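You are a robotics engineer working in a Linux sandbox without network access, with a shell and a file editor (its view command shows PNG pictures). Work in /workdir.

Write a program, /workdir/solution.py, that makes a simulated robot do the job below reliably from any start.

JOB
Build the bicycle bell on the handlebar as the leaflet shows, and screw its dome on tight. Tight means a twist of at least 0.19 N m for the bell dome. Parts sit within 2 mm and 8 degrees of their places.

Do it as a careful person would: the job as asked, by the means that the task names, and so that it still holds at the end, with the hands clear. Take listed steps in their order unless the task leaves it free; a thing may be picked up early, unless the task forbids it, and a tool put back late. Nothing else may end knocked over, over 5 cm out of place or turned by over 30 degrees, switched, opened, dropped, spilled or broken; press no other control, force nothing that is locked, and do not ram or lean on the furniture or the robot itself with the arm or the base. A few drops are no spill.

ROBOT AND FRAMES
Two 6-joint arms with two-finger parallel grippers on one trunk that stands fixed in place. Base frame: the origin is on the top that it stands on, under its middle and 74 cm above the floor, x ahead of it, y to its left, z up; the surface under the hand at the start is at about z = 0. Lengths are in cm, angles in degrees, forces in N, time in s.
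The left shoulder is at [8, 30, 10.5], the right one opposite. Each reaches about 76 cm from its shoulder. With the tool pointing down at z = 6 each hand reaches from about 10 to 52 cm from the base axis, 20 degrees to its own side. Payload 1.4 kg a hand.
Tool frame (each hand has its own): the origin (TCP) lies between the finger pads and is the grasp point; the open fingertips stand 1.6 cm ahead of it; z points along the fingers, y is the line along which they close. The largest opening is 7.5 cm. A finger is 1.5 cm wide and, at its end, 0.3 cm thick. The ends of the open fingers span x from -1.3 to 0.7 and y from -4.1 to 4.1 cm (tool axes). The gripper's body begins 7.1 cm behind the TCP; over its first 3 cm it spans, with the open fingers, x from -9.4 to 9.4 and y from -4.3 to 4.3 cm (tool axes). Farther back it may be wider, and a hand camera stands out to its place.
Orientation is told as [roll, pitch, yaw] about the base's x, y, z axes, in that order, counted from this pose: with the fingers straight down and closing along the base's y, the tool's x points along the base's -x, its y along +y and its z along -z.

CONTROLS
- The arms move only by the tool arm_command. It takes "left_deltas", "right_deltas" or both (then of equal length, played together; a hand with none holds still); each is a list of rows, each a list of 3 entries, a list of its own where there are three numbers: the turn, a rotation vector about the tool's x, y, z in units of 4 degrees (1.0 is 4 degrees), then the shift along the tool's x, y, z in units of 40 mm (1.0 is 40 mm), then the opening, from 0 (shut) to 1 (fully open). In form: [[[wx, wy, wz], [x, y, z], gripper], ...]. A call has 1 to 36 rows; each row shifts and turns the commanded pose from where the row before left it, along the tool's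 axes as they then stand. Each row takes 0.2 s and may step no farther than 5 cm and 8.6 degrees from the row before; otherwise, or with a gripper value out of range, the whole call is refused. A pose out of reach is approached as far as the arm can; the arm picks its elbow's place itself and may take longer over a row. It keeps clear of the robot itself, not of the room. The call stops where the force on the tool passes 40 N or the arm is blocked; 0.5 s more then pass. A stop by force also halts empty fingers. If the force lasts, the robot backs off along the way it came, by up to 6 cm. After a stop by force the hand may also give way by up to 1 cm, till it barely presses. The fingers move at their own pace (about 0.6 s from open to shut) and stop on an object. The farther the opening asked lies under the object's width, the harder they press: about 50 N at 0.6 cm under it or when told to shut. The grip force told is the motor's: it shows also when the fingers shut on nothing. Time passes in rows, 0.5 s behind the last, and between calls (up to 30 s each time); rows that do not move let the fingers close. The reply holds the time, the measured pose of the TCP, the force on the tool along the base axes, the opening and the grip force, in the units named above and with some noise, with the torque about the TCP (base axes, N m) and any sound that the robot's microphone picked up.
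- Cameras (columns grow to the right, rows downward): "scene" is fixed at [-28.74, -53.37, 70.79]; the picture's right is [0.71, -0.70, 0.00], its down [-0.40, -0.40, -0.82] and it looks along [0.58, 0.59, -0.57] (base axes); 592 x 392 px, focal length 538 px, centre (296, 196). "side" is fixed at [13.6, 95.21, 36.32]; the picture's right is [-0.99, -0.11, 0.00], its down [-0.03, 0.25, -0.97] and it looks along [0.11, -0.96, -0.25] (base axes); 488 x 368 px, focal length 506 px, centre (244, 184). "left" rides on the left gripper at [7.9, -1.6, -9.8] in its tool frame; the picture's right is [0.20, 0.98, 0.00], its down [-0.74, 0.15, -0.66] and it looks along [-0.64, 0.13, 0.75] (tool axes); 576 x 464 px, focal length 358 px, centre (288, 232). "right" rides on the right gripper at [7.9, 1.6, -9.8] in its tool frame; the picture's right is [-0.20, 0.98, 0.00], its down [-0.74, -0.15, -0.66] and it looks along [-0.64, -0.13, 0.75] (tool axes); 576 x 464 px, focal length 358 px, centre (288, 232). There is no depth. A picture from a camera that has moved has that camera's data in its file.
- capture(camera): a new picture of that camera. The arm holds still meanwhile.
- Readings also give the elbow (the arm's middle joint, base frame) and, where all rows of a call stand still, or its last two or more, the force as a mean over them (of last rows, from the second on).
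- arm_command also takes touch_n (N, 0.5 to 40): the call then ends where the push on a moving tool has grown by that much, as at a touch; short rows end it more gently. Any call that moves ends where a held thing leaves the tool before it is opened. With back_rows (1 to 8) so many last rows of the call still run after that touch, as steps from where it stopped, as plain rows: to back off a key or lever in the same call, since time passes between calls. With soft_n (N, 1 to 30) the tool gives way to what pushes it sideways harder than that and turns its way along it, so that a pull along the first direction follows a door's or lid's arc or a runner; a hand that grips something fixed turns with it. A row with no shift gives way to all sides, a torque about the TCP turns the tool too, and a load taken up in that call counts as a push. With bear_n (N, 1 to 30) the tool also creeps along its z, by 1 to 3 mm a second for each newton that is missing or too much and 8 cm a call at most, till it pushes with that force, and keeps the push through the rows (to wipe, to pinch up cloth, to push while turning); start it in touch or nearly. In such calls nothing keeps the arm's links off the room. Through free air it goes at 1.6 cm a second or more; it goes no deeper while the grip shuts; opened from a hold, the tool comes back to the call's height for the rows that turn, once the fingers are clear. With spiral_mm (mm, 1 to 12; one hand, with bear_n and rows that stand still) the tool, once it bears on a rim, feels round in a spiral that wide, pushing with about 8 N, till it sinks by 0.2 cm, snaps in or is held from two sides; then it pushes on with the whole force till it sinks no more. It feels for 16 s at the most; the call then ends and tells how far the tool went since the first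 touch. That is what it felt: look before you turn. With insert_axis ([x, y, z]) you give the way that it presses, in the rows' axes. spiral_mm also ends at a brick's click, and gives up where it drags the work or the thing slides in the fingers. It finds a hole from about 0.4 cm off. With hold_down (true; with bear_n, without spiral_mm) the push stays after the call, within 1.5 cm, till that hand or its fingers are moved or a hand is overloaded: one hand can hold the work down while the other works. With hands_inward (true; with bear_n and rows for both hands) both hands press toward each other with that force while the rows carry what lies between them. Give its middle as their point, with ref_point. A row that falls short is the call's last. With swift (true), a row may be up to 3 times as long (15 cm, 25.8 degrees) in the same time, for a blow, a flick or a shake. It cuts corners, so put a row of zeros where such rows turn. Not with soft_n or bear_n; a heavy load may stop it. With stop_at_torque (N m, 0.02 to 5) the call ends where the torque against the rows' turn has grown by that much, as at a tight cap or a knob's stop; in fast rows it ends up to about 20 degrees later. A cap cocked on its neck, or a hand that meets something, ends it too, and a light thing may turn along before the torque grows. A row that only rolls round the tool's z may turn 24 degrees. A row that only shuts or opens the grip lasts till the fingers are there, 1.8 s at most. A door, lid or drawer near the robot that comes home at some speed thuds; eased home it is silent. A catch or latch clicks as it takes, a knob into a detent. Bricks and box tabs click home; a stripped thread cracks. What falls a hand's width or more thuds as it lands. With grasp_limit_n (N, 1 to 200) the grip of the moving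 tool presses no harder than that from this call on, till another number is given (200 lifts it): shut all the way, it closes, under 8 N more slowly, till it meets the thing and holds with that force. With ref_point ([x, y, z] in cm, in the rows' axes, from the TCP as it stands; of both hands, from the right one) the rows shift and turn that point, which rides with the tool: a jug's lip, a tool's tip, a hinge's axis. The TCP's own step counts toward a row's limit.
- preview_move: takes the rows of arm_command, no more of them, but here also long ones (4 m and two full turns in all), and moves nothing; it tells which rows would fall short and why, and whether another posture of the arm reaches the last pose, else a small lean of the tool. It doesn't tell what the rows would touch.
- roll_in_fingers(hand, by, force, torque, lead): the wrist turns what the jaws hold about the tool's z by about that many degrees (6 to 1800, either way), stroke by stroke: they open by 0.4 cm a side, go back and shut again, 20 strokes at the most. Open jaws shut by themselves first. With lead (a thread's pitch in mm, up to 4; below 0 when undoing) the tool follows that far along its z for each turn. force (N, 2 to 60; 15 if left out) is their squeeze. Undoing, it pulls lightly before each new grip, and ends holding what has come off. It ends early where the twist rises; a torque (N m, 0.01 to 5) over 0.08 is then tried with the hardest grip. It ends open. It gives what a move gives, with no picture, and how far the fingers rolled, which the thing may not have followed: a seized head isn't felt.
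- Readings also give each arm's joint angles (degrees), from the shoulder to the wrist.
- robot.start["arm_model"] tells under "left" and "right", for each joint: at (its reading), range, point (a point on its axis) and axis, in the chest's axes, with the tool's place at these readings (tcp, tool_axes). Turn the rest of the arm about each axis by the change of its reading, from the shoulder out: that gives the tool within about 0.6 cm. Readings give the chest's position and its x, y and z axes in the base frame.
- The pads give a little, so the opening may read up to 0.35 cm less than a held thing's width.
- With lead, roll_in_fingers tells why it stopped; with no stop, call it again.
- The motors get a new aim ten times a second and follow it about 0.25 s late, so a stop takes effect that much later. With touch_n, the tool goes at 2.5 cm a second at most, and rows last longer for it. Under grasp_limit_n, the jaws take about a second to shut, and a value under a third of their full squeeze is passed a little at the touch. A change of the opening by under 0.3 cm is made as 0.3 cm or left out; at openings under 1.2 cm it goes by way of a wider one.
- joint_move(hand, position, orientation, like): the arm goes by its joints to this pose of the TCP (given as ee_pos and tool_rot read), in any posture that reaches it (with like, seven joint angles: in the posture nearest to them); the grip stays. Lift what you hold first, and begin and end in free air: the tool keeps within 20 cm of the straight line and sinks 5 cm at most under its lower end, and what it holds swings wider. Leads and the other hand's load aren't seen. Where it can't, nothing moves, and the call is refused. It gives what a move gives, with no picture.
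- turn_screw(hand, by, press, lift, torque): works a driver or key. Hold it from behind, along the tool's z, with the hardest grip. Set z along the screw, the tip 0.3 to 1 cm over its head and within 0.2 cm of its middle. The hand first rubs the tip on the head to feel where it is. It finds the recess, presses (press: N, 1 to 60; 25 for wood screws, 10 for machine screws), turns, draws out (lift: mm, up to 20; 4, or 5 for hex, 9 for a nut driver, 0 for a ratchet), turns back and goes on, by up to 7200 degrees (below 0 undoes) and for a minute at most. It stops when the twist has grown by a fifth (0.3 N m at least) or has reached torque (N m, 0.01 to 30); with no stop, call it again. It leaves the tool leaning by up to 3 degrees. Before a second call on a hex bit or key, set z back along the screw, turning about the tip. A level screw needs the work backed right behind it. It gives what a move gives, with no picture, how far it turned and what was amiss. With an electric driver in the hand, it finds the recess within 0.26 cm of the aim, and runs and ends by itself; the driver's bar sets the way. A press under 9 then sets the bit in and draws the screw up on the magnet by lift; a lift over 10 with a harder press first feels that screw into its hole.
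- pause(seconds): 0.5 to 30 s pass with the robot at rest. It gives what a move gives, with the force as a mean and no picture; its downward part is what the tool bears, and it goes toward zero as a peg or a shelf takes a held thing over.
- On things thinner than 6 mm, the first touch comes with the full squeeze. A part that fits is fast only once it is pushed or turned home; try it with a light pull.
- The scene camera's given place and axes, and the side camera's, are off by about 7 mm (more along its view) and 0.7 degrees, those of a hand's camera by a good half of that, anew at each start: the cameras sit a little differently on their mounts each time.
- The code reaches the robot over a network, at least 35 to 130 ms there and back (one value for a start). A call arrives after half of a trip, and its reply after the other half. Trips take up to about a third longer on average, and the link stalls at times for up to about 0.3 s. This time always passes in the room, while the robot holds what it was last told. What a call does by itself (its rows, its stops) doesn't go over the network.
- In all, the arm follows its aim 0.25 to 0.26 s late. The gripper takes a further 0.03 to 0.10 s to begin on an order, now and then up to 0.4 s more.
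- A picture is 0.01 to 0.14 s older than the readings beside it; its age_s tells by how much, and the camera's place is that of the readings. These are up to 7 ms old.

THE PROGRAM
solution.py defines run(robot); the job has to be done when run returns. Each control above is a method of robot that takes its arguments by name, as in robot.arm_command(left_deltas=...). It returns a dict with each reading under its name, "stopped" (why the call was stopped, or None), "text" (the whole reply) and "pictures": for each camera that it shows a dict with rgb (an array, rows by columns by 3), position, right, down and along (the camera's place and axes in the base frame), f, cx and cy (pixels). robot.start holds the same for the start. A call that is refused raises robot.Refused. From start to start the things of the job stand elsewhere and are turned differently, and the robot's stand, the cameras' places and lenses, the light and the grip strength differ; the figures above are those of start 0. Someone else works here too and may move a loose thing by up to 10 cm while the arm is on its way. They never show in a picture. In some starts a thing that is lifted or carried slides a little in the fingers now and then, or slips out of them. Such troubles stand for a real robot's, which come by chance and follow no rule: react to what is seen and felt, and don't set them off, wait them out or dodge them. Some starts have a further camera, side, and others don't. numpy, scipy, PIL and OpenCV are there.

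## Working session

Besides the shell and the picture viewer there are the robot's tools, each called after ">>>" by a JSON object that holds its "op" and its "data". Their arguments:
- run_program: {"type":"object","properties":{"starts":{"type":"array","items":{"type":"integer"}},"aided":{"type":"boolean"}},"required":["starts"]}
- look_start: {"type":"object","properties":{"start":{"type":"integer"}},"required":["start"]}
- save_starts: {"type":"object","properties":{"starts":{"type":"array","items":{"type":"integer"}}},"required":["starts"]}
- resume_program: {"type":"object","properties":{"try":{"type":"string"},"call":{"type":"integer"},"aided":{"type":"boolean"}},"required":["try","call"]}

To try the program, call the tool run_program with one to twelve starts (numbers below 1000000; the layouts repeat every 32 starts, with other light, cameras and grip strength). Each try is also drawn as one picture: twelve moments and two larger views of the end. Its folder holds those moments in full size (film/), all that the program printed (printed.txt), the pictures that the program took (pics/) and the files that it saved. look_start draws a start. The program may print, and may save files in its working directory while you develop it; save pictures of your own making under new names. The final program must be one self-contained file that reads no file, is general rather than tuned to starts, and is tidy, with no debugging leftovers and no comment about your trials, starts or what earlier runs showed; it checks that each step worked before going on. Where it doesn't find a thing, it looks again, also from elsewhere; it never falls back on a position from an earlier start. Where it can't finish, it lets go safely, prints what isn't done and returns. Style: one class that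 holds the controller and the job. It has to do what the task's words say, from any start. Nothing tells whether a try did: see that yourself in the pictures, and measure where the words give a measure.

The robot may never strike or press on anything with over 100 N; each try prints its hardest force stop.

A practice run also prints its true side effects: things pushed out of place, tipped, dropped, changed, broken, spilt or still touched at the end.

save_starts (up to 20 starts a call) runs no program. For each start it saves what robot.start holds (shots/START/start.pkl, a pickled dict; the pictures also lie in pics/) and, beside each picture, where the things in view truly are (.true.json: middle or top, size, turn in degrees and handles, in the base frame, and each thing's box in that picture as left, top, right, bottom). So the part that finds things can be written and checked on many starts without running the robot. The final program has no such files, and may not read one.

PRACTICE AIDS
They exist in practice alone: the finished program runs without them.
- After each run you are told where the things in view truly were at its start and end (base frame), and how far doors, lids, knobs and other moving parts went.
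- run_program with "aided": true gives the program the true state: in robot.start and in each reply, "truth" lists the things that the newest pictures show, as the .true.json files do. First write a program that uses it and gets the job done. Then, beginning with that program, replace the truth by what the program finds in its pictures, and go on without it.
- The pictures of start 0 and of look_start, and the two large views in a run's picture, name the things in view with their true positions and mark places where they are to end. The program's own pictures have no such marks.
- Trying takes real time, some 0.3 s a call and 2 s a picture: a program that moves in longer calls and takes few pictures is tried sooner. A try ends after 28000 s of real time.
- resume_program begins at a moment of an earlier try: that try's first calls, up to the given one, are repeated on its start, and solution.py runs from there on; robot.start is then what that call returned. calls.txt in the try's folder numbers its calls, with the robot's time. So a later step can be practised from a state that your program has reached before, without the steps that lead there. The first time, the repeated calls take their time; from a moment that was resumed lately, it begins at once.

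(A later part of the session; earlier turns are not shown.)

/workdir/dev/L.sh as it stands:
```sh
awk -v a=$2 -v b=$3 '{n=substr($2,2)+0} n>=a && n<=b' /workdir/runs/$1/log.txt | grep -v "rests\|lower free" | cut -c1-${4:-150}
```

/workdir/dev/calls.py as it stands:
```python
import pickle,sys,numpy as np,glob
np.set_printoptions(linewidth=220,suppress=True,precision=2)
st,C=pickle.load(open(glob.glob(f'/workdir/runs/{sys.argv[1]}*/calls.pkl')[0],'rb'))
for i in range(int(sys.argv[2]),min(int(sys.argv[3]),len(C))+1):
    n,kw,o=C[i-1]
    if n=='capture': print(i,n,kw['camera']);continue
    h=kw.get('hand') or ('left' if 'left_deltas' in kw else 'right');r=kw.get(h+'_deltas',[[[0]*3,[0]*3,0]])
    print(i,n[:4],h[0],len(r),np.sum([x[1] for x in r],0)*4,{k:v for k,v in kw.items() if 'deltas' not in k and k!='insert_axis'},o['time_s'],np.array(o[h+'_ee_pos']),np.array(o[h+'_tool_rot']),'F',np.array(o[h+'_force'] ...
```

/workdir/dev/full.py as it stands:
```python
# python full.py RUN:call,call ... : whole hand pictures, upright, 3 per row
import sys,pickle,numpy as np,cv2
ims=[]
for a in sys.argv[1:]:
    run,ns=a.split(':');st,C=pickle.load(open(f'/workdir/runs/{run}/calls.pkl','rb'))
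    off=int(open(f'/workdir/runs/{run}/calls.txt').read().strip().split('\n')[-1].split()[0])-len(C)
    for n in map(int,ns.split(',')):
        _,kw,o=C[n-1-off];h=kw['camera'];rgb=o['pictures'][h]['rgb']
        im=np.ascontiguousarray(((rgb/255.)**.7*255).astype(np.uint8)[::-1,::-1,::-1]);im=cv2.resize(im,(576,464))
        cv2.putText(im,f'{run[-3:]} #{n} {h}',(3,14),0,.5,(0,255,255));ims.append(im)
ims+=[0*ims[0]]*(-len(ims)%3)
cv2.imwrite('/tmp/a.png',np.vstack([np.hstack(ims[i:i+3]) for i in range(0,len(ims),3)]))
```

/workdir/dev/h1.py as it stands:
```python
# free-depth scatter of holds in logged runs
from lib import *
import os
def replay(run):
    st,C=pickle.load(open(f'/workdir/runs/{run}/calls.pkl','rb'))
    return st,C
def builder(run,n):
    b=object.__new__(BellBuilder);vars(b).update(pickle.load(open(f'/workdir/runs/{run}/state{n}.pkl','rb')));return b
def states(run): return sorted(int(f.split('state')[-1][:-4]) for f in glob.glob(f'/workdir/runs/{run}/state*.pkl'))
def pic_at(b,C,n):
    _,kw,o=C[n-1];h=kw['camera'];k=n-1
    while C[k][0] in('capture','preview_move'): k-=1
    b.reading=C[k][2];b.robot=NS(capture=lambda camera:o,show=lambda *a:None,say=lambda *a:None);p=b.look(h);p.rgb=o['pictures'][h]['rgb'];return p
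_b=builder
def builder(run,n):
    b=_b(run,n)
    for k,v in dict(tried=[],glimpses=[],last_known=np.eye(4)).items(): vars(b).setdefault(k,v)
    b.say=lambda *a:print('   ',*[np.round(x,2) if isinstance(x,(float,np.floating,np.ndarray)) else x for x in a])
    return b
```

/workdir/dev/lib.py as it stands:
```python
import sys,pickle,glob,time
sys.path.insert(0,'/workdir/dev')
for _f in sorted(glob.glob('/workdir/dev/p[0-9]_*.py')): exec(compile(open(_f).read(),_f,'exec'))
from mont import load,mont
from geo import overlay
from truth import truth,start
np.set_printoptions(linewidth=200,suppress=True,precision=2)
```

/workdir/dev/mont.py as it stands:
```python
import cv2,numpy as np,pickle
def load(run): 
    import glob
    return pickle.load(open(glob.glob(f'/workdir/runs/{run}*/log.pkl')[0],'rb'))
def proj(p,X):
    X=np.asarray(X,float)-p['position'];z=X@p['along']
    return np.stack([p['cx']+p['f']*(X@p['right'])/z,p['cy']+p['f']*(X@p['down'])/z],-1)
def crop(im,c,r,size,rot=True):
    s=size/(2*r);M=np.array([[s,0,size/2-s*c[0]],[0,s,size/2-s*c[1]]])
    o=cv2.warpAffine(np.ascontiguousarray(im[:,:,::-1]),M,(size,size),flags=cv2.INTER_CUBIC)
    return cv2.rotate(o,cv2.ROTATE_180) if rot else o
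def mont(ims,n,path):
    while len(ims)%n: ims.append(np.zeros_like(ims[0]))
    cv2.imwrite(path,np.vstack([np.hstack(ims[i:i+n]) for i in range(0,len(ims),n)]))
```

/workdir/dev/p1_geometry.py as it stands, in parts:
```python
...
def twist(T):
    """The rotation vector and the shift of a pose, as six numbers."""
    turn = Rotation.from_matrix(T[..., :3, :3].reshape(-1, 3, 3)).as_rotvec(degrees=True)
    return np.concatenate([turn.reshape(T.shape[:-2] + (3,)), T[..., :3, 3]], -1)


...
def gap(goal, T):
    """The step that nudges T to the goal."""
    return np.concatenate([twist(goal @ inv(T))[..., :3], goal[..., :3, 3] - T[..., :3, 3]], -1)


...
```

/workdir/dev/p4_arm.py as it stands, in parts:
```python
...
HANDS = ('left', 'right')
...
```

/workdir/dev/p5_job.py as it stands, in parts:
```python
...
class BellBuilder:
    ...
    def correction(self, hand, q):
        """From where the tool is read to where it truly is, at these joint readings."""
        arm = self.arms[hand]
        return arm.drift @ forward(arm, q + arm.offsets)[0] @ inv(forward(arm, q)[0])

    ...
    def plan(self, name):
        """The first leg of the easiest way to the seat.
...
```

>>> {"op": "run_program", "data": {"starts": [256,263,264,265,266,267,271,272,274,276,277,279], "aided": true}}

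```text
start 256: the program ran to its end; ended at 728 s after 414 calls; force stops 0; side effects: none; picture: runs/037_start256/film.png
truly, at the start (base frame, cm): thumb lever middle [39.3, -10.0, 0.7], turned 24.0 degrees; gear middle [24.2, 14.8, 2.0], turned -93.0 degrees; bridge middle [18.1, 7.6, 2.2], turned -93.0 degrees; striker middle [23.6, 0.9, 0.7], turned -114.0 degrees; bell dome middle [22.8, -19.9, 1.3], turned 95.0 degrees; bell leaflet middle [50.1, 27.8, 13.3], turned -89.0 degrees; bell parts board middle [21.0, 10.9, 1.1], turned -93.0 degrees
truly, at the end (base frame, cm): thumb lever middle [28.1, -6.8, 7.9], turned -89.0 degrees; striker middle [30.5, -6.0, 8.4], turned 89.0 degrees; bell dome middle [30.5, -6.0, 9.1], turned 174.0 degrees; bell leaflet middle [50.1, 27.8, 13.3], turned -89.0 degrees; bell parts board middle [21.0, 10.9, 1.1], turned -93.0 degrees

start 263: the program ran to its end; ended at 1794 s after 929 calls; force stops 1, the hardest at 40 N; side effects: none; picture: runs/037_start263/film.png
truly, at the start (base frame, cm): thumb lever middle [21.9, 23.9, 1.9], turned -26.0 degrees; bell dome middle [30.9, -34.3, 1.3], turned -24.0 degrees; bell leaflet middle [58.5, 21.7, 13.3], turned -83.0 degrees; bell parts board middle [27.3, 17.8, 1.1], turned -93.0 degrees
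truly, at the end (base frame, cm): thumb lever middle [28.1, -6.8, 7.9], turned -89.0 degrees; bell dome middle [30.9, -34.3, 1.3], turned -24.0 degrees; bell parts board middle [25.5, 15.6, 1.1], turned -88.0 degrees; bell leaflet middle [58.5, 21.7, 13.3], turned -83.0 degrees; blue plug middle [20.2, 75.0, 0.8], turned 0.0 degrees; white plug middle [11.2, 75.1, 0.6], turned 0.0 degrees
 241.4 #170 TROUBLE the bridge is not between the fingers
 267.4 #181 TROUBLE the bridge is no longer where it was
 389.7 #259 TROUBLE the striker is no longer where it was
 509.0 #315 TROUBLE there is no way to take hold of the striker
 537.3 #328 TROUBLE the bridge is not on its pin
 556.5 #334 TROUBLE the bridge is no longer where it was
 592.1 #342 TROUBLE the striker is no longer where it was
 646.9 #370 TROUBLE the striker is not between the fingers
 716.3 #396 TROUBLE the hand does not get to the striker
 746.7 #412 TROUBLE the bridge is not on its pin
 804.2 #431 TROUBLE the right hand has run into something
 951.7 #516 TROUBLE there is no way to take hold of the striker
   [541 arm_command] STOP stopped in row 3 (left hand): the force on the tool passed its limit at 40 N (the readings are from after the stop); the commanded pose is now the measured one []
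1026.1 #541 TROUBLE stopped in row 3 (left hand): the force on the tool passed its limit at 40 N (the readings are from after the stop); the commanded pose is now the measured one
1172.5 #647 TROUBLE there is no way to take hold of the striker
1260.5 #681 TROUBLE there is no way to take hold of the striker
1331.9 #705 TROUBLE there is no way to take hold of the striker
1439.3 #738 TROUBLE there is no way to take hold of the striker
1559.4 #791 TROUBLE there is no way to take hold of the striker
1737.7 #908 TROUBLE there is no way to take hold of the striker
Stopped: the parts do not stay in their places. Still to do: fit the striker, fit the dome.

start 264: the program ran to its end; ended at 753 s after 442 calls; force stops 0; side effects: none; picture: runs/037_start264/film.png
truly, at the start (base frame, cm): thumb lever middle [24.2, -12.8, 0.7], turned -52.0 degrees; gear middle [26.6, 25.2, 2.0], turned -83.0 degrees; bridge middle [21.7, 17.1, 2.2], turned -83.0 degrees; striker middle [29.4, 8.2, 0.7], turned -11.0 degrees; bell dome middle [15.4, -17.8, 1.3], turned 44.0 degrees; bell leaflet middle [57.6, 22.7, 13.3], turned -101.0 degrees; bell parts board middle [24.1, 20.9, 1.1], turned -83.0 degrees
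truly, at the end (base frame, cm): thumb lever middle [28.1, -6.8, 7.9], turned -90.0 degrees; gear middle [30.5, -4.7, 7.6], turned 100.0 degrees; bridge middle [29.5, -5.5, 8.3], turned 42.0 degrees; striker middle [30.5, -6.0, 8.4], turned -90.0 degrees; bell dome middle [30.5, -6.0, 9.1], turned 174.0 degrees; bell parts board middle [24.1, 20.9, 1.1], turned -83.0 degrees; bell leaflet middle [57.6, 22.7, 13.3], turned -101.0 degrees
 291.2 #198 TROUBLE the striker is not between the fingers

start 265: the program ran to its end; ended at 1381 s after 694 calls; force stops 0; side effects: none; picture: runs/037_start265/film.png
truly, at the start (base frame, cm): thumb lever middle [37.1, -1.9, 0.7], turned -112.0 degrees; gear middle [20.8, 17.8, 2.0], turned -99.0 degrees; bridge middle [13.9, 11.3, 2.2], turned -99.0 degrees; striker middle [14.4, 24.2, 0.8], turned -88.0 degrees; bell dome middle [19.1, -0.8, 1.3], turned 41.0 degrees; bell leaflet middle [56.4, 11.0, 13.3], turned -74.0 degrees; bell parts board middle [17.3, 14.3, 1.1], turned -99.0 degrees
truly, at the end (base frame, cm): thumb lever middle [28.1, -11.7, 7.9], turned -90.0 degrees; gear middle [30.5, -9.6, 7.6], turned -114.0 degrees; bridge middle [29.5, -10.5, 8.3], turned -137.0 degrees; striker middle [30.5, -11.0, 8.4], turned 90.0 degrees; bell dome middle [30.5, -11.0, 9.1], turned -138.0 degrees; bell parts board middle [17.2, 14.6, 1.1], turned -99.0 degrees; blue plug middle [20.2, 70.0, 0.8], turned 0.0 degrees; bell leaflet middle [56.4, 11.0, 13.3], turned -74.0 degrees
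 427.3 #245 TROUBLE the hand does not get to the striker
 517.8 #280 TROUBLE a finger has come down on something by the striker
 614.8 #324 TROUBLE a finger has come down on something by the striker
 693.9 #367 TROUBLE a finger has come down on something by the striker
 794.0 #404 TROUBLE a finger has come down on something by the striker

start 266: the program ran to its end; ended at 637 s after 367 calls; force stops 0; side effects: none; picture: runs/037_start266/film.png
truly, at the start (base frame, cm): thumb lever middle [10.0, 16.2, 0.7], turned -137.0 degrees; gear middle [25.3, 21.1, 2.0], turned -79.0 degrees; bridge middle [21.1, 12.6, 2.2], turned -79.0 degrees; striker middle [29.9, 27.8, 0.7], turned -166.0 degrees; bell dome middle [35.4, -16.0, 1.3], turned -92.0 degrees; bell leaflet middle [47.4, 24.2, 13.3], turned -89.0 degrees; bell parts board middle [23.2, 16.6, 1.1], turned -79.0 degrees
truly, at the end (base frame, cm): thumb lever middle [18.1, -6.7, 7.9], turned -92.0 degrees; gear middle [20.5, -4.6, 7.6], turned -155.0 degrees; bridge middle [19.5, -5.5, 8.3], turned -137.0 degrees; striker middle [20.5, -6.0, 8.4], turned 89.0 degrees; bell dome middle [35.4, -16.0, 1.3], turned -92.0 degrees; bell parts board middle [23.2, 16.6, 1.1], turned -79.0 degrees; bell leaflet middle [47.4, 24.2, 13.3], turned -89.0 degrees
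 346.6 #289 TROUBLE the dome is no longer where it was
 365.1 #296 TROUBLE the base of the bell is not to be seen
Stopped: the striker is nowhere to be seen. Still to do: check the lever, check the gear, check the bridge, fit the striker, fit the dome.

start 267: the program ran to its end; ended at 797 s after 540 calls; force stops 0; side effects: none; picture: runs/037_start267/film.png
truly, at the start (base frame, cm): thumb lever middle [21.6, 8.4, 0.7], turned -119.0 degrees; gear middle [39.3, 26.1, 2.0], turned -84.0 degrees; bridge middle [34.4, 18.0, 2.2], turned -84.0 degrees; striker middle [38.0, 35.2, 0.7], turned 175.0 degrees; bell dome middle [28.6, -20.9, 1.3], turned 54.0 degrees; bell parts board middle [36.7, 21.8, 1.1], turned -84.0 degrees; bell leaflet middle [59.4, 13.8, 13.3], turned -94.0 degrees
truly, at the end (base frame, cm): thumb lever middle [28.1, -1.8, 7.9], turned -90.0 degrees; gear middle [30.5, 0.4, 7.6], turned 78.0 degrees; bridge middle [29.6, -0.5, 8.3], turned -137.0 degrees; striker middle [30.5, -1.0, 8.4], turned 90.0 degrees; bell dome middle [30.5, -1.0, 9.1], turned 166.0 degrees; bell parts board middle [36.7, 21.8, 1.1], turned -84.0 degrees; bell leaflet middle [59.4, 13.8, 13.3], turned -94.0 degrees
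 697.8 #473 TROUBLE the dome does not get tight

start 271: the program ran to its end; ended at 656 s after 436 calls; force stops 0; side effects: none; picture: runs/037_start271/film.png
truly, at the start (base frame, cm): thumb lever middle [33.7, 3.8, 0.7], turned 56.0 degrees; gear middle [32.7, 16.2, 2.0], turned -85.0 degrees; bridge middle [27.5, 8.2, 2.2], turned -85.0 degrees; striker middle [18.8, -18.9, 0.7], turned -41.0 degrees; bell dome middle [18.5, -8.8, 1.3], turned -76.0 degrees; bell parts board middle [30.0, 12.0, 1.1], turned -85.0 degrees; bell leaflet middle [54.3, 6.4, 13.3], turned -100.0 degrees; blue plug middle [20.2, 65.0, 0.8], turned 0.0 degrees
truly, at the end (base frame, cm): thumb lever middle [28.1, -16.8, 7.9], turned -87.0 degrees; gear middle [30.5, -14.7, 7.6], turned 97.0 degrees; bridge middle [29.5, -15.5, 8.3], turned -138.0 degrees; striker middle [30.4, -16.0, 8.4], turned -89.0 degrees; bell dome middle [30.5, -16.0, 9.1], turned -66.0 degrees; bell parts board middle [30.0, 12.0, 1.1], turned -85.0 degrees; blue plug middle [20.2, 65.0, 0.8], turned 0.0 degrees; bell leaflet middle [54.3, 6.4, 13.3], turned -100.0 degrees
 335.7 #241 TROUBLE the striker is not between the fingers

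start 272: the program ran to its end; ended at 709 s after 464 calls; force stops 0; side effects: none; picture: runs/037_start272/film.png
truly, at the start (base frame, cm): thumb lever middle [22.1, 0.7, 1.3], turned -109.0 degrees; gear middle [24.2, 13.6, 2.0], turned -110.0 degrees; bridge middle [16.1, 8.6, 2.2], turned -110.0 degrees; striker middle [35.2, 17.2, 0.7], turned 144.0 degrees; bell dome middle [25.5, -21.4, 1.3], turned 97.0 degrees; bell leaflet middle [53.3, 10.2, 13.3], turned -93.0 degrees; bell parts board middle [20.0, 10.9, 1.1], turned -110.0 degrees; blue plug middle [20.2, 65.0, 0.8], turned 0.0 degrees
truly, at the end (base frame, cm): thumb lever middle [28.1, -16.7, 7.9], turned -91.0 degrees; gear middle [30.5, -14.7, 7.6], turned 133.0 degrees; bridge middle [29.5, -15.5, 8.3], turned 43.0 degrees; striker middle [30.5, -16.0, 8.4], turned 90.0 degrees; bell dome middle [30.5, -16.0, 9.1], turned 71.0 degrees; bell parts board middle [20.0, 10.8, 1.1], turned -110.0 degrees; blue plug middle [20.2, 65.0, 0.8], turned 0.0 degrees; bell leaflet middle [53.3, 10.2, 13.3], turned -93.0 degrees

start 274: the program ran to its end; ended at 851 s after 535 calls; force stops 0; side effects: none; picture: runs/037_start274/film.png
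truly, at the start (base frame, cm): thumb lever middle [39.6, 28.0, 0.7], turned -179.0 degrees; gear middle [31.3, 23.8, 2.0], turned -91.0 degrees; bridge middle [25.4, 16.4, 2.2], turned -91.0 degrees; striker middle [37.4, 3.0, 0.7], turned 74.0 degrees; bell dome middle [44.2, -24.4, 1.3], turned 9.0 degrees; bell parts board middle [28.2, 19.9, 1.1], turned -91.0 degrees; bell leaflet middle [59.2, 6.2, 13.3], turned -81.0 degrees
truly, at the end (base frame, cm): thumb lever middle [28.1, -6.7, 7.9], turned -90.0 degrees; gear middle [30.5, -4.6, 7.6], turned -127.0 degrees; bridge middle [29.5, -5.5, 8.3], turned -137.0 degrees; striker middle [30.5, -6.0, 8.4], turned -90.0 degrees; bell dome middle [30.5, -6.0, 9.1], turned 71.0 degrees; bell parts board middle [28.2, 19.8, 1.1], turned -91.0 degrees; blue plug middle [20.2, 75.0, 0.8], turned 0.0 degrees
   [246 arm_command] STOP stopped in row 8 (right hand): the held thing left the tool; the commanded pose is now the measured one []
 321.4 #246 TROUBLE the striker has slipped out of the fingers

start 276: the program ran to its end; ended at 937 s after 663 calls; force stops 0; side effects: none; picture: runs/037_start276/film.png
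truly, at the start (base frame, cm): thumb lever middle [36.3, 1.2, 0.7], turned 76.0 degrees; gear middle [27.9, 19.7, 2.0], turned -117.0 degrees; bridge middle [19.3, 15.6, 2.2], turned -117.0 degrees; striker middle [25.6, -0.1, 0.6], turned -121.0 degrees; bell dome middle [37.9, -35.1, 1.3], turned -120.0 degrees; bell leaflet middle [54.0, 25.8, 13.3], turned -96.0 degrees; bell parts board middle [23.4, 17.5, 1.1], turned -117.0 degrees
truly, at the end (base frame, cm): thumb lever middle [28.1, -6.8, 7.9], turned -90.0 degrees; striker middle [30.4, -6.0, 8.4], turned 91.0 degrees; bell dome middle [30.5, -6.0, 9.1], turned -40.0 degrees; bell parts board middle [23.4, 17.4, 1.1], turned -116.0 degrees; bell leaflet middle [54.0, 25.8, 13.3], turned -96.0 degrees; blue plug middle [20.2, 75.0, 0.8], turned 0.0 degrees
 268.5 #205 TROUBLE the bridge is not between the fingers
   [355 arm_command] STOP stopped in row 26 (right hand): the held thing left the tool; the commanded pose is now the measured one []
 442.2 #355 TROUBLE the striker has slipped out of the fingers
   [386 arm_command] STOP stopped in row 25 (right hand): the held thing left the tool; the commanded pose is now the measured one []
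 512.7 #386 TROUBLE the striker has slipped out of the fingers

start 277: the program did not end by itself; ended at 310 s after 271 calls; force stops 0; side effects: none; picture: runs/037_start277/film.png
truly, at the start (base frame, cm): thumb lever middle [20.2, 11.8, 0.7], turned 32.0 degrees; gear middle [31.7, 27.5, 2.0], turned -90.0 degrees; bridge middle [25.9, 20.0, 2.2], turned -90.0 degrees; striker middle [18.0, 24.2, 0.7], turned 128.0 degrees; bell dome middle [27.1, -7.4, 1.3], turned 93.0 degrees; bell parts board middle [28.7, 23.5, 1.1], turned -90.0 degrees; bell leaflet middle [49.9, 12.6, 13.3], turned -86.0 degrees
truly, at the end (base frame, cm): thumb lever middle [28.1, -1.8, 7.9], turned -89.0 degrees; gear middle [30.5, 0.3, 7.6], turned 77.0 degrees; bridge middle [29.6, -0.5, 8.3], turned -137.0 degrees; striker middle [30.5, -1.0, 8.4], turned 90.0 degrees; bell dome middle [27.1, -7.4, 1.3], turned 93.0 degrees; bell leaflet middle [49.9, 12.6, 13.3], turned -86.0 degrees; bell parts board middle [28.7, 23.5, 1.1], turned -90.0 degrees

start 279: the program ran to its end; ended at 765 s after 487 calls; force stops 0; side effects: none; picture: runs/037_start279/film.png
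truly, at the start (base frame, cm): thumb lever middle [34.0, -2.7, 1.1], turned 29.0 degrees; gear middle [21.5, 10.3, 2.0], turned -85.0 degrees; bridge middle [16.4, 2.2, 2.2], turned -85.0 degrees; striker middle [38.4, -12.2, 0.7], turned 52.0 degrees; bell dome middle [34.3, -31.5, 1.3], turned 85.0 degrees; bell leaflet middle [54.3, 10.0, 13.3], turned -92.0 degrees; bell parts board middle [18.9, 6.0, 1.1], turned -85.0 degrees; blue plug middle [20.2, 65.0, 0.8], turned 0.0 degrees
truly, at the end (base frame, cm): thumb lever middle [28.1, -16.8, 7.9], turned -90.0 degrees; gear middle [30.5, -14.6, 7.6], turned 165.0 degrees; bridge middle [29.5, -15.5, 8.3], turned 43.0 degrees; striker middle [30.5, -16.0, 8.4], turned 90.0 degrees; bell dome middle [30.5, -16.0, 9.1], turned -144.0 degrees; bell parts board middle [18.8, 5.9, 1.1], turned -85.0 degrees; white plug middle [11.2, 65.1, 0.6], turned 0.0 degrees; bell leaflet middle [54.3, 10.0, 13.3], turned -92.0 degrees
 470.5 #327 TROUBLE a finger has come down on something by the dome
```

```bash
cd /workdir/dev; tail -25 ../runs/037_start277/printed.txt | cut -c1-200; tail -5 ../runs/037_start277/log.txt | cut -c1-200; echo; sh L.sh 037_start266 270 330 170; grep "spotted dome" ../runs/037_start266/log.txt
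```

```text
 307.3 #270 inspect bridge 0.86 0.66 [-0.07 -0.18  0.75 -0.01  0.01  0.14]
 307.3 #270 == check lever
 307.3 #271 anchor bell 0.59 0.79 [ 0.01 -0.02  0.01 -0.    0.   -0.  ]
 307.3 #271 inspect lever 0.82 0.66 [ 2.56 -3.94  0.03 -0.01 -0.01  0.15]
 307.3 #271 == advance dome

 322.6 #279 lower bears [ 0.09  0.17  0.04 -0.03  0.05  0.02] 0.51 5.7
 323.5 #281 anchor bell 0.31 0.75 [ 0.41  0.06  0.    0.09  0.01 -0.08]
 323.5 #281 hold striker [0.54 0.54] [ 0.13  0.95 -0.45 -0.    0.    0.  ] TRUE dz -0.11 free -0.04 tilt 4
 323.5 #281 home? [ 0.31  1.11 -0.43 -0.02 -0.04 -0.09]
 325.4 #282 release 0.9 [0.3 0.3 0.3 0.3 0.3]
 327.4 #283 == check striker
 327.4 #284 anchor bell 0.33 0.83 [-0.24  0.09 -0.08 -0.14  0.06  0.07]
 327.4 #284 inspect striker 0.76 0.95 [-2.32  3.41 -0.07  0.02  0.    0.07]
 327.4 #284 == check bridge
 327.4 #285 anchor bell 0.33 0.84 [-0.05  0.04  0.03  0.01  0.01 -0.  ]
 327.4 #285 inspect bridge 0.79 0.44 [ 0.01  0.23 -0.72  0.   -0.01  0.02]
 327.4 #285 == check lever
 327.4 #286 anchor bell 0.33 0.84 [ 0.06 -0.01 -0.02 -0.   -0.   -0.01]
 327.4 #286 inspect lever 0.59 0.37 [ 0.53 -0.82 -2.58  0.    0.   -0.13]
 327.4 #286 == advance dome
 327.4 #286 plan dome right stop 1 total 0.31 efforts 0.09 0.21 pick [  0.     0.   115.6   35.97 -16.55   1.99] put [  0.     0.   163.43  21.38  -5.56  10.1 ] w 5.76
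 346.6 #289 hover dome [ 0.11  0.11  9.81 -5.3   6.3   0.08  0.16 -0.08] 1.0 [ 0.88 -0.85 -4.45 -0.38  0.98  0.08]
 346.6 #289 TROUBLE the dome is no longer where it was
 357.3 #293 spotted dome 0.41 1.0 [  2.89   3.41  -2.52  35.7  -15.53   0.11]
 357.3 #293 == check striker
 357.3 #294 anchor bell 0.0 0.0 [ 0.  0. -0.  0.  0.  0.]
 365.1 #296 anchor bell 0.08 0.72 [ 0.26 -0.68 -0.62 -1.33  1.64 -2.55]
 365.1 #296 TROUBLE the base of the bell is not to be seen
 366.6 #298 anchor bell 0.07 0.72 [ 0.2  -0.76 -0.84 -1.32  1.62 -2.5 ]
 374.4 #300 anchor bell 0.21 0.59 [-0.32 -0.36  2.03 -0.95  0.21  0.64]
  55.4 #28 spotted dome 0.68 1.0 [ -0.41   1.14  -4.4   36.11 -16.76  -0.14]
 357.3 #293 spotted dome 0.41 1.0 [  2.89   3.41  -2.52  35.7  -15.53   0.11]
```

```bash
cd /workdir/dev; ls -la ../runs/037_start277 | head -20; tail -3 ../runs/037_start277/calls.txt; free -m; cat > g6.py <<'EOF'
from h1 import *
import time,resource
run='037_start277';b=builder(run,states(run)[-1]);t=time.time()
print(states(run)[-1],twist(inv(b.places['bell'])@b.places['dome']))
print(b.plan('dome'));print(time.time()-t,resource.getrusage(0).ru_maxrss/1e3)
EOF
timeout 500 ./py g6.py
```

```text
total 589984
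drwxr-xr-x   4 agent agent     4096 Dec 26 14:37 .
drwxr-xr-x 122 agent agent     4096 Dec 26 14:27 ..
-rw-r--r--   1 agent agent     6119 Jan  1  1970 calls.txt
drwxr-xr-x   2 agent agent     4096 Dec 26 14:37 film
-rw-r--r--   1 agent agent  1373405 Jan  1  1970 film.png
-rw-r--r--   1 agent agent    14214 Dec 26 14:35 log.txt
drwxr-xr-x   2 agent agent     4096 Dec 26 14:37 pics
-rw-r--r--   1 agent agent        0 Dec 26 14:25 printed.txt
-rw-r--r--   1 agent agent   100449 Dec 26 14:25 solution.py
-rw-r--r--   1 agent agent 33476081 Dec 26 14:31 state138.pkl
-rw-r--r--   1 agent agent 33476082 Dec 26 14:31 state154.pkl
-rw-r--r--   1 agent agent 33476089 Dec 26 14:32 state155.pkl
-rw-r--r--   1 agent agent 33476094 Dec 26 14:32 state156.pkl
-rw-r--r--   1 agent agent 33476789 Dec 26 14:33 state196.pkl
-rw-r--r--   1 agent agent 33476797 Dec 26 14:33 state208.pkl
-rw-r--r--   1 agent agent 33476809 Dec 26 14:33 state209.pkl
-rw-r--r--   1 agent agent 33476814 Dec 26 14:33 state210.pkl
-rw-r--r--   1 agent agent 33477516 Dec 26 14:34 state243.pkl
-rw-r--r--   1 agent agent 33477521 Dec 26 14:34 state250.pkl
269 307.4 s capture
270 309.6 s capture
271 310.0 s capture
               total        used        free      shared  buff/cache   available
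Mem:            3984         337        2865          13        1021        3647
Swap:              0           0           0
271 [ 0.    0.   -6.13 -3.64 -6.47 -7.3 ]
    plan dome left stop 4 total 3.51 efforts 1.06 1.01 pick [  29.39    2.8  -166.68   26.14   -7.23    1.7 ] put [-7.85 18.96 44.53 16.35  8.35  1.7 ] w 5.76
namespace(hand='left', width=np.float64(5.76), grasp=array([[-0.94,  0.  , -0.34,  0.5 ],
       [ 0.  ,  1.  ,  0.  ,  0.  ],
       [ 0.34,  0.  , -0.94,  1.7 ],
       [ 0.  ,  0.  ,  0.  ,  1.  ]]), goal=array([[ 0.71, -0.71,  0.  , 16.  ],
       [ 0.71,  0.71,  0.  ,  8.  ],
       [ 0.  ,  0.  ,  1.  ,  0.  ],
       [ 0.  ,  0.  ,  0.  ,  1.  ]]), taking=array([[ 0.91,  0.26,  0.33, -0.48],
       [ 0.24, -0.97,  0.09, -0.13],
       [ 0.34,  0.  , -0.94,  1.7 ],
       [ 0.  ,  0.  ,  0.  ,  1.  ]]), hands_over=np.False_, seats=np.False_)
4.42228627204895 865.928
```

```bash
cd /workdir/dev; dmesg 2>/dev/null | tail -3; cat /sys/fs/cgroup/memory.events 2>/dev/null; df -h /workdir | tail -1; du -sh ../runs; python full.py 037_start266:286,289,293,294,296,298,300 && echo ok; python calls.py 037_start266 286 301
```

```text
/dev/vda        252G   57G   25G  70% /
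55G	../runs
ok
286 capture left
287 arm_ l 33 [39.94 -9.84  0.77] {} 341.2 [21.78 33.57 14.11] [-1.6  2.  14.9] F [-0.2  0.3 -0.5] T [0.   0.01 0.  ] 5.63 0.2 
288 arm_ r 23 [-22.5   -1.04   8.46] {} 346.6 [ 35.84 -16.79   5.22] [  0.6  -0.2 114.9] F [-0.5 -1.2  0.1] T [-0.01 -0.02 -0.04] 6.79 0.1 
289 capture right
290 arm_ r 1 [0 0 0] {} 348.4 [ 35.84 -16.79   5.23] [  0.6  -0.2 115. ] F [-0.4  0.2  0.5] T [ 0.02 -0.01  0.01] 7.38 0.1 
291 arm_ r 5 [-0.01 -0.   -3.5 ] {} 350.2 [ 35.93 -16.78   8.25] [  1.1  -0.2 115.1] F [-1.2 -0.3 -0.1] T [0.   0.01 0.  ] 7.38 0.0 
292 arm_ r 28 [-2.38  8.73 -1.39] {} 357.3 [ 36.07 -12.33  10.03] [  0.2   0.2 -49.3] F [0.1 0.8 0.1] T [ 0.03 -0.02  0.  ] 7.38 0.0 
293 capture right
294 capture right
295 arm_ r 30 [ 7.81  5.25 -3.57] {} 365.1 [21.52 -5.52 13.57] [  1.1   0.  119.1] F [ 1.3  0.1 -0.1] T [-0.02  0.    0.02] 7.38 0.0 
296 capture right
297 arm_ r 1 [0 0 0] {} 366.6 [21.52 -5.52 13.57] [  1.1   0.  119.1] F [0.3 1.2 0.9] T [-0.01  0.01  0.04] 7.38 0.1 
298 capture right
299 arm_ r 30 [-0.1   7.53 -0.07] {} 374.4 [21.23 -5.61 13.61] [ -0.9  -0.3 -59.4] F [-0.4  0.2 -1.3] T [0.02 0.   0.  ] 7.38 0.1 
300 capture right
301 arm_ r 31 [  4.24 -14.19   1.04] {} 382.4 [ 19.31 -16.62  12.8 ] [  0.5   0.1 124.2] F [0.8 0.1 0.7] T [ 0.   -0.05  0.  ] 7.38 0.1 
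```

View /tmp/a.png

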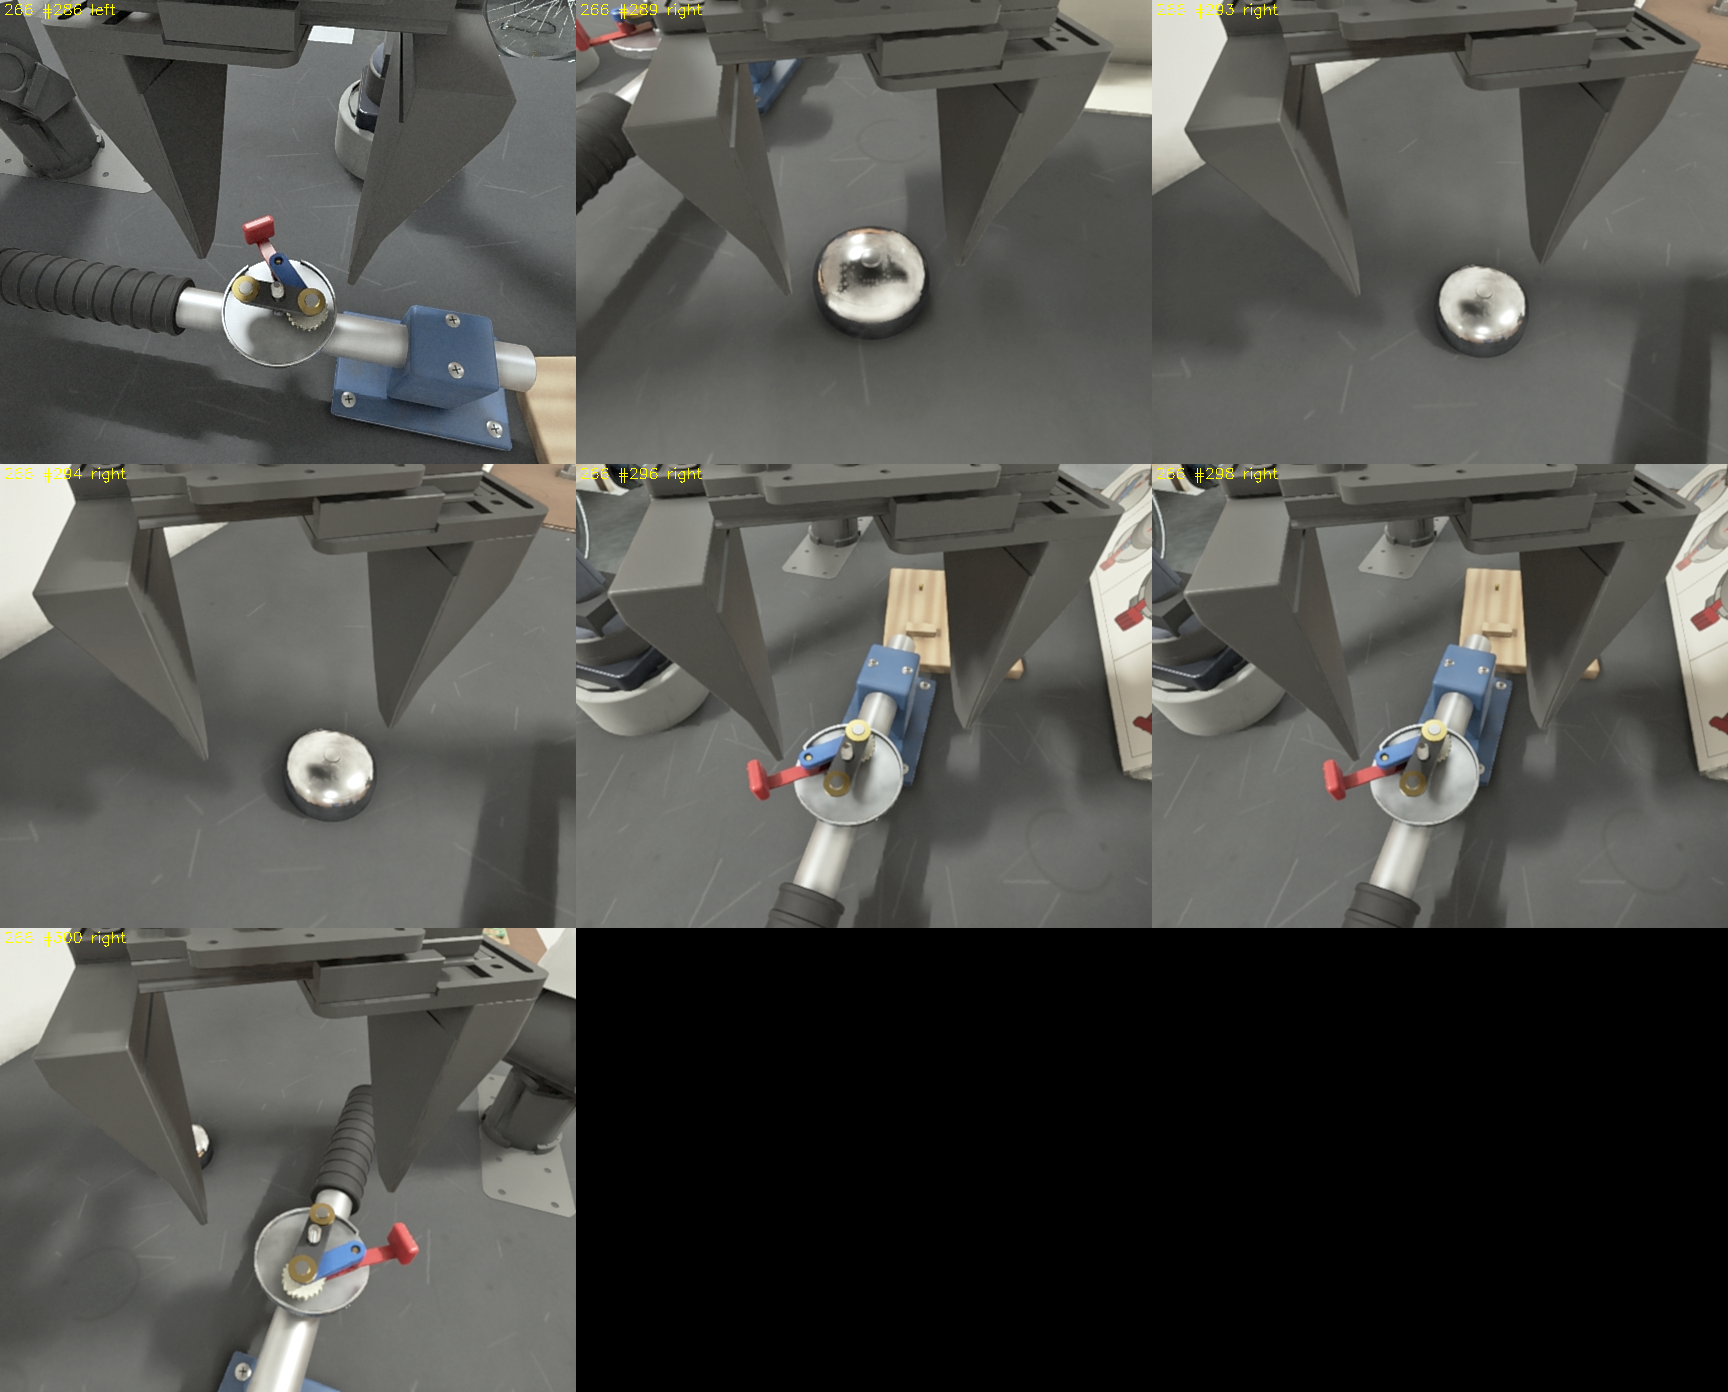

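```bash
cd /workdir/runs; find . -maxdepth 2 -name 'state*.pkl' ! -path './037_*' ! -path './036_start134/*' ! -path './036_start129/*' ! -path './036_start140/*' -delete; df -h /workdir | tail -1; cd ../dev; cat logged.py; cat t8.py; cat t12.py; cat par.sh
```

```text
/dev/vda        252G   25G   57G  31% /
import pickle,time,cv2,numpy as np
from types import SimpleNamespace as NS
from mont import mont
from geo import overlay
class Logged:
    """dev wrapper: keeps every capture with the reading before it"""
    def __init__(s,r,G=None): s.r=r;s.start=r.start;s.last=r.start;s.log=[];s.Refused=r.Refused;s.tag='';s.truth=None;s.n=0;s.G=G;s.ims=[];s.calls=[]
    def __getattr__(s,name):
        def call(**kw):
            out=getattr(s.r,name)(**kw);s.n+=1
            s.calls.append((name,kw,{k:v for k,v in out.items()}))
            if name=='capture':
                s.truth=out.get('truth');s.rgb=out['pictures'][kw['camera']]['rgb']
            elif name!='preview_move':
                s.last=out;notes=[l for l in out['text'].split('\n') if l.split(':')[0] not in out and l.strip()]
                if notes or out['stopped']: s.say(f'   [{s.n} {name}]','STOP' if 'torque grew' not in str(out['stopped']) else '',out['stopped'],notes)
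            return out
        return call
    def say(s,*a):
        print(*a,file=open('log.txt','a'))
        if a[1] in ('TROUBLE','STOP'): print(*a)
    def show(s,pic,things,label):
        G=s.G;placed=[(G['SHAPES'][n] if isinstance(n,str) else n,T) for n,T in things];pts=[]
        for i,(m,T) in enumerate(placed):
            pts.append((G['edges'](m,T,pic,placed[:i]+placed[i+1:],stride=3).pixels,(0,255,0) if i==0 else (255,0,255)))
        c=G['carry'](things[0][1],placed[0][0].corners).mean(0)
        im=overlay(NS(rgb=((s.rgb/255.)**.7*255).astype(np.uint8)),pts,300,centre=G['project'](pic,c),r=3.8*pic.f/np.linalg.norm(c-pic.T[:3,3]))
        cv2.putText(im,f'{s.n} {label} {things[0][0]}',(3,14),0,.5,(0,255,255));s.ims.append(im)
    def snapshot(s,b): pickle.dump({k:v for k,v in vars(b).items() if k not in('robot','come_over')},open(f'state{s.n}.pkl','wb'))
    def save(s):
        pickle.dump((s.start,s.calls),open('calls.pkl','wb'))
        for k in range(0,len(s.ims),24): mont(s.ims[k:k+24],6,f'show{k//24}.png')

def resumed(robot,G,path):
    r=Logged(robot,G);r.n=int(path.split('state')[-1][:-4]);b=object.__new__(G['BellBuilder']);vars(b).update(pickle.load(open(path,'rb')));b.robot=r
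    return b
def _true(s,name,T,pic):
    """aided: (true middle - estimated middle) and the free-depth fit's change of height"""
    G=s.G
    if not s.truth: return ''
    t=[t for t in s.truth if t['name']==dict(lever='thumb lever',dome='bell dome').get(name,name)]
    if not t: return 'unseen'
    t=t[0];c=G['carry'](T,G['SHAPES'][name].corners)
    f=G['fit'](G['in_hand'](G['SHAPES'][name]),T,pic,[3,8,5,1,.3,1],(5,4,3,2,1.5,1.5,1.5),[],None,pic.tool[:3,:3])
    return f"TRUE dz {(np.mean(t['foot_top_z'])+t['centre'][2])/2-(c[:,2].min()+c[:,2].max())/2:.2f} free {f.T[2,3]-T[2,3]:.2f} tilt {t['tilt']}"
Logged.true=_true
from data import *
M=pickle.load(open('mounts.pkl','rb'))
def pics_of(r):
    b,L=builder(r)
    for h in HANDS: b.arms[h].mount=M[r][0][h]
    P=[]
    for l in L:
        p=look(b,l);p.tag=l['tag'];P.append(p)
    return b,P
def cal(r):
    b,P=pics_of(r);o,pl=pickle.load(open(f'cal/{num(r)}.pkl','rb'));b.places=pl
    for h in HANDS: b.arms[h].offsets=o[h]
    return b,[b.repose(p) for p in P]
if __name__=='__main__':
  for r in RUNS[int(sys.argv[1])::2]:
    b,P=pics_of(r);t=time.time()
    for p in P:
        if p.tag=='survey':
            for n in('bell','board'): b.sight(n,p)
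    t1=time.time();b.calibrate();t2=time.time()
    res=np.array([gap(b.places['bell'],b.correction(s.hand,s.q)@s.T) for s in b.sightings if s.name=='bell'])
    b.places['leaflet']=T=find_leaflet([picture(b.robot.start['pictures']['scene'])]+[b.repose(p) for i,p in enumerate(P) if i%7 in(0,2,3,4)],b.places['bell'])
    tr=truth(num(r));G=pose([0,0,tr['leaflet']['yaw']+90],tr['leaflet']['centre'][:2]+[0])@pose(shift=[-9.65,0,0])
    print(num(r),f'{t1-t:.0f} {t2-t1:.0f}s',len(res),np.sqrt((res**2).mean(0)),'bell',twist(b.places['bell'])[2:5].round(1),'board',(b.places['board'][:2,3]-tr['board']['centre'][:2]).round(1) if 'board' in b.places and 'board' in tr else None,'leaf',twist(inv(G)@T)[2:5].round(1),twist(inv(b.places['bell'])@G)[2:5].round(0))
    pickle.dump(({h:b.arms[h].offsets for h in HANDS},b.places),open(f'cal/{num(r)}.pkl','wb'))
from t8 import *
for r in RUNS[int(sys.argv[1])::2]:
    if len(sys.argv)>2 and str(num(r)) not in sys.argv[2].split(','): continue
    b,P=cal(r);b.places=pickle.load(open(f'cal/places{num(r)}.pkl','rb'));out=f'{num(r):2d} '
    for a in b.arms.values(): a.drift=np.eye(4)
    def say(*a):
        global out
        out+=f"| {a[1][:2]} {a[2][0]}{'H' if a[4]==0 else '*' if a[4]>1 else ' '} {a[6]:.1f}={a[8]:.1f}+{a[9]:.1f} w{a[15]:.1f}"
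    b.say=say;t=time.time()
    for n in PARTS:
        if n not in b.places: b.places[n]=b.places['bell']@PARTS[n].seat;continue
        try: b.plan(n)
        except Trouble as e: out+=f'| {n} NONE'
        b.places[n]=b.places['bell']@PARTS[n].seat
    print(out,f'{time.time()-t:.0f}s')
export OMP_NUM_THREADS=1 OPENBLAS_NUM_THREADS=1; (python $1 0 $2 $3 > o0.txt 2>&1 & python $1 1 $2 $3 > o1.txt 2>&1; wait); cat o0.txt o1.txt
```

```bash
cd /workdir/dev; cat > g7.py <<'EOF'
from h1 import *
import sys
for run in sorted(glob.glob('/workdir/runs/037_*')):
    run=run.split('/')[-1];b=builder(run,states(run)[0])
    print(run,twist(b.places['bell'])[2:5].round(2))
    for h in HANDS:
        print('  ',h,b.arms[h].offsets.round(1),[(s.name[:2],round(float(s.merit),2),round(float(norm(gap(b.places[s.name],b.correction(h,s.q)@s.T)[3:])),1)) for s in b.sightings if s.hand==h])
EOF
./py g7.py 2>&1 | tr -d "'"
```

```text
037_start256 [ 0.12 29.82 -6.01]
   left [-0.4  0.2  0.4  2.2  0.5  1.5] [(be, 0.32, 0.2), (bo, 0.43, 0.2), (bo, 0.58, 0.2), (be, 0.6, 0.2), (bo, 0.61, 0.3), (be, 0.61, 0.2), (be, 0.65, 0.1), (bo, 0.85, 0.2), (bo, 0.86, 0.0)]
   right [0.3 0.2 0.2 1.  0.2 0.1] [(be, 0.19, 0.0), (be, 0.2, 0.3), (be, 0.46, 0.1), (bo, 0.48, 0.6), (bo, 0.61, 5.3)]
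037_start263 [-1.47 29.52 -5.99]
   left [-0.1  0.3  0.2  1.7  1.7  1.1] [(be, 0.35, 0.2), (bo, 0.39, 0.2), (bo, 0.41, 0.4), (be, 0.47, 0.3), (be, 0.48, 0.2), (be, 0.48, 0.2), (bo, 0.49, 0.9), (bo, 0.55, 0.5), (bo, 0.78, 0.1)]
   right [ 2.6  0.2  0.4  0.4  1.6 -1.6] [(be, 0.49, 0.2), (bo, 0.54, 0.4), (be, 0.57, 0.1)]
037_start264 [ 0.54 30.74 -5.56]
   left [-0.4  0.2 -0.4  1.2  2.3  1.5] [(bo, 0.29, 0.1), (bo, 0.3, 0.6), (be, 0.33, 0.1), (bo, 0.41, 0.3), (be, 0.43, 0.2), (bo, 0.45, 0.3), (be, 0.46, 0.1), (be, 0.49, 0.1), (bo, 0.76, 0.1)]
   right [ 1.4  0.2 -0.1 -1.5  0.5  0.1] [(be, 0.21, 0.1), (be, 0.28, 0.2), (bo, 0.39, 3.0), (bo, 0.46, 4.8), (be, 0.5, 0.1), (be, 0.58, 0.2), (be, 0.59, 0.1), (bo, 0.69, 0.1)]
037_start265 [  1.64  31.19 -10.37]
   left [-0.5  0.1  0.3  0.8  2.3 -0.3] [(be, 0.09, 17.1), (bo, 0.29, 0.2), (bo, 0.3, 0.2), (bo, 0.36, 0.2), (bo, 0.43, 0.5), (be, 0.5, 0.2), (be, 0.67, 0.1), (be, 0.68, 0.2), (bo, 0.83, 0.1)]
   right [ 2.  -0.2 -0.4 -2.9 -0.3 -1.7] [(bo, 0.37, 0.6), (be, 0.37, 0.0), (be, 0.41, 0.2), (be, 0.47, 0.1), (be, 0.49, 0.1), (be, 0.52, 0.1)]
037_start266 [-1.57 21.44 -5.58]
   left [ 0.1 -0.2 -0.3 -1.9  1.9 -0.1] [(be, 0.16, 0.0), (bo, 0.37, 1.1), (bo, 0.42, 0.3), (bo, 0.47, 0.6), (bo, 0.6, 0.6), (bo, 0.85, 0.1)]
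   right [ 0.  -0.4 -0.4  0.1  0.2 -0. ] [(bo, 0.36, 5.3)]
037_start267 [-0.44 29.45 -1.03]
   left [ 1.   0.2  0.1  1.8  1.4 -0. ] [(be, 0.28, 0.2), (be, 0.41, 0.1), (be, 0.41, 0.1), (be, 0.43, 0.2), (be, 0.44, 0.2), (bo, 0.63, 0.0)]
   right [ 0.9  0.2  0.7  1.4  0.3 -0.8] [(be, 0.31, 0.1), (be, 0.35, 0.1), (be, 0.36, 0.1), (be, 0.53, 0.2)]
037_start271 [ -1.4   30.76 -16.45]
   left [ 0.5  0.2 -0.3 -0.9  1.1 -0.4] [(bo, 0.46, 0.2), (bo, 0.52, 0.1), (be, 0.55, 0.2), (bo, 0.61, 0.5), (bo, 0.73, 0.4), (bo, 0.82, 0.1)]
   right [ 0.6  0.2 -0.4 -0.7  0.5 -2.8] [(bo, 0.22, 1.6), (be, 0.23, 0.4), (be, 0.23, 0.1), (bo, 0.41, 2.4), (bo, 0.42, 1.5), (bo, 0.53, 2.5), (be, 0.55, 0.3), (bo, 0.78, 0.6)]
037_start272 [  0.46  31.61 -15.89]
   left [ 0.2  0.4 -0.3 -1.9  1.2  0.7] [(bo, 0.39, 0.2), (bo, 0.44, 0.2), (be, 0.46, 0.3), (be, 0.48, 0.1), (bo, 0.52, 0.1), (bo, 0.57, 0.2), (be, 0.57, 0.2), (bo, 0.84, 0.1)]
   right [ 0.9  0.4 -0.7 -2.5  0.6  0.5] [(be, 0.26, 0.2), (be, 0.28, 0.1), (be, 0.39, 0.1), (bo, 0.5, 0.3), (be, 0.59, 0.1), (bo, 0.63, 0.2)]
037_start274 [-0.9 31.2 -5.8]
   left [ 0.8  0.5 -0.7 -1.7  3.   2.6] [(bo, 0.28, 0.3), (bo, 0.29, 1.9), (bo, 0.32, 1.3), (be, 0.38, 0.2), (be, 0.41, 0.1), (be, 0.45, 0.2), (bo, 0.46, 0.6), (be, 0.49, 0.1), (bo, 0.67, 0.1)]
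   right [ 0.4  0.6 -0.6 -1.1 -0.3  0.1] [(be, 0.26, 0.3), (bo, 0.27, 0.9), (be, 0.3, 0.1), (bo, 0.56, 0.4), (be, 0.63, 0.1), (be, 0.63, 0.1), (bo, 0.64, 0.3), (be, 0.67, 0.0)]
037_start276 [ 1.59 30.77 -5.24]
   left [ 0.6  0.3 -0.4  0.8  3.3  0.1] [(bo, 0.27, 3.1), (be, 0.4, 0.1), (bo, 0.4, 2.8), (bo, 0.4, 2.8), (be, 0.48, 0.2), (be, 0.49, 0.1), (be, 0.53, 0.1)]
   right [ 0.6  0.6 -0.4 -0.9 -0.7  1.7] [(be, 0.31, 0.2), (be, 0.51, 0.2), (be, 0.64, 0.1), (be, 0.68, 0.1)]
037_start277 [ 2.03 30.04 -0.54]
   left [-0.1  0.4  0.   2.7  1.7 -0.4] [(bo, 0.26, 0.6), (bo, 0.33, 0.5), (be, 0.38, 0.3), (be, 0.55, 0.1), (be, 0.55, 0.2), (be, 0.6, 0.3), (be, 0.61, 0.0), (bo, 0.62, 0.3), (bo, 0.78, 0.1)]
   right [ 1.3  0.1  0.1 -0.3  1.   0.4] [(bo, 0.37, 3.3), (be, 0.42, 0.1), (be, 0.57, 0.2), (bo, 0.63, 0.4)]
037_start279 [ -0.6   30.63 -16.12]
   left [ 0.2  0.1  0.1 -0.8  0.7  1.1] [(bo, 0.27, 0.4), (be, 0.38, 0.2), (bo, 0.43, 0.3), (be, 0.47, 0.1), (be, 0.57, 0.2), (bo, 0.6, 0.2), (bo, 0.74, 0.1), (bo, 0.82, 0.0)]
   right [-0.6  0.2 -0.2 -0.  -1.   0.2] [(be, 0.25, 0.1), (be, 0.32, 0.1), (bo, 0.4, 0.2), (be, 0.45, 0.0), (bo, 0.5, 0.1), (bo, 0.71, 0.1)]
```

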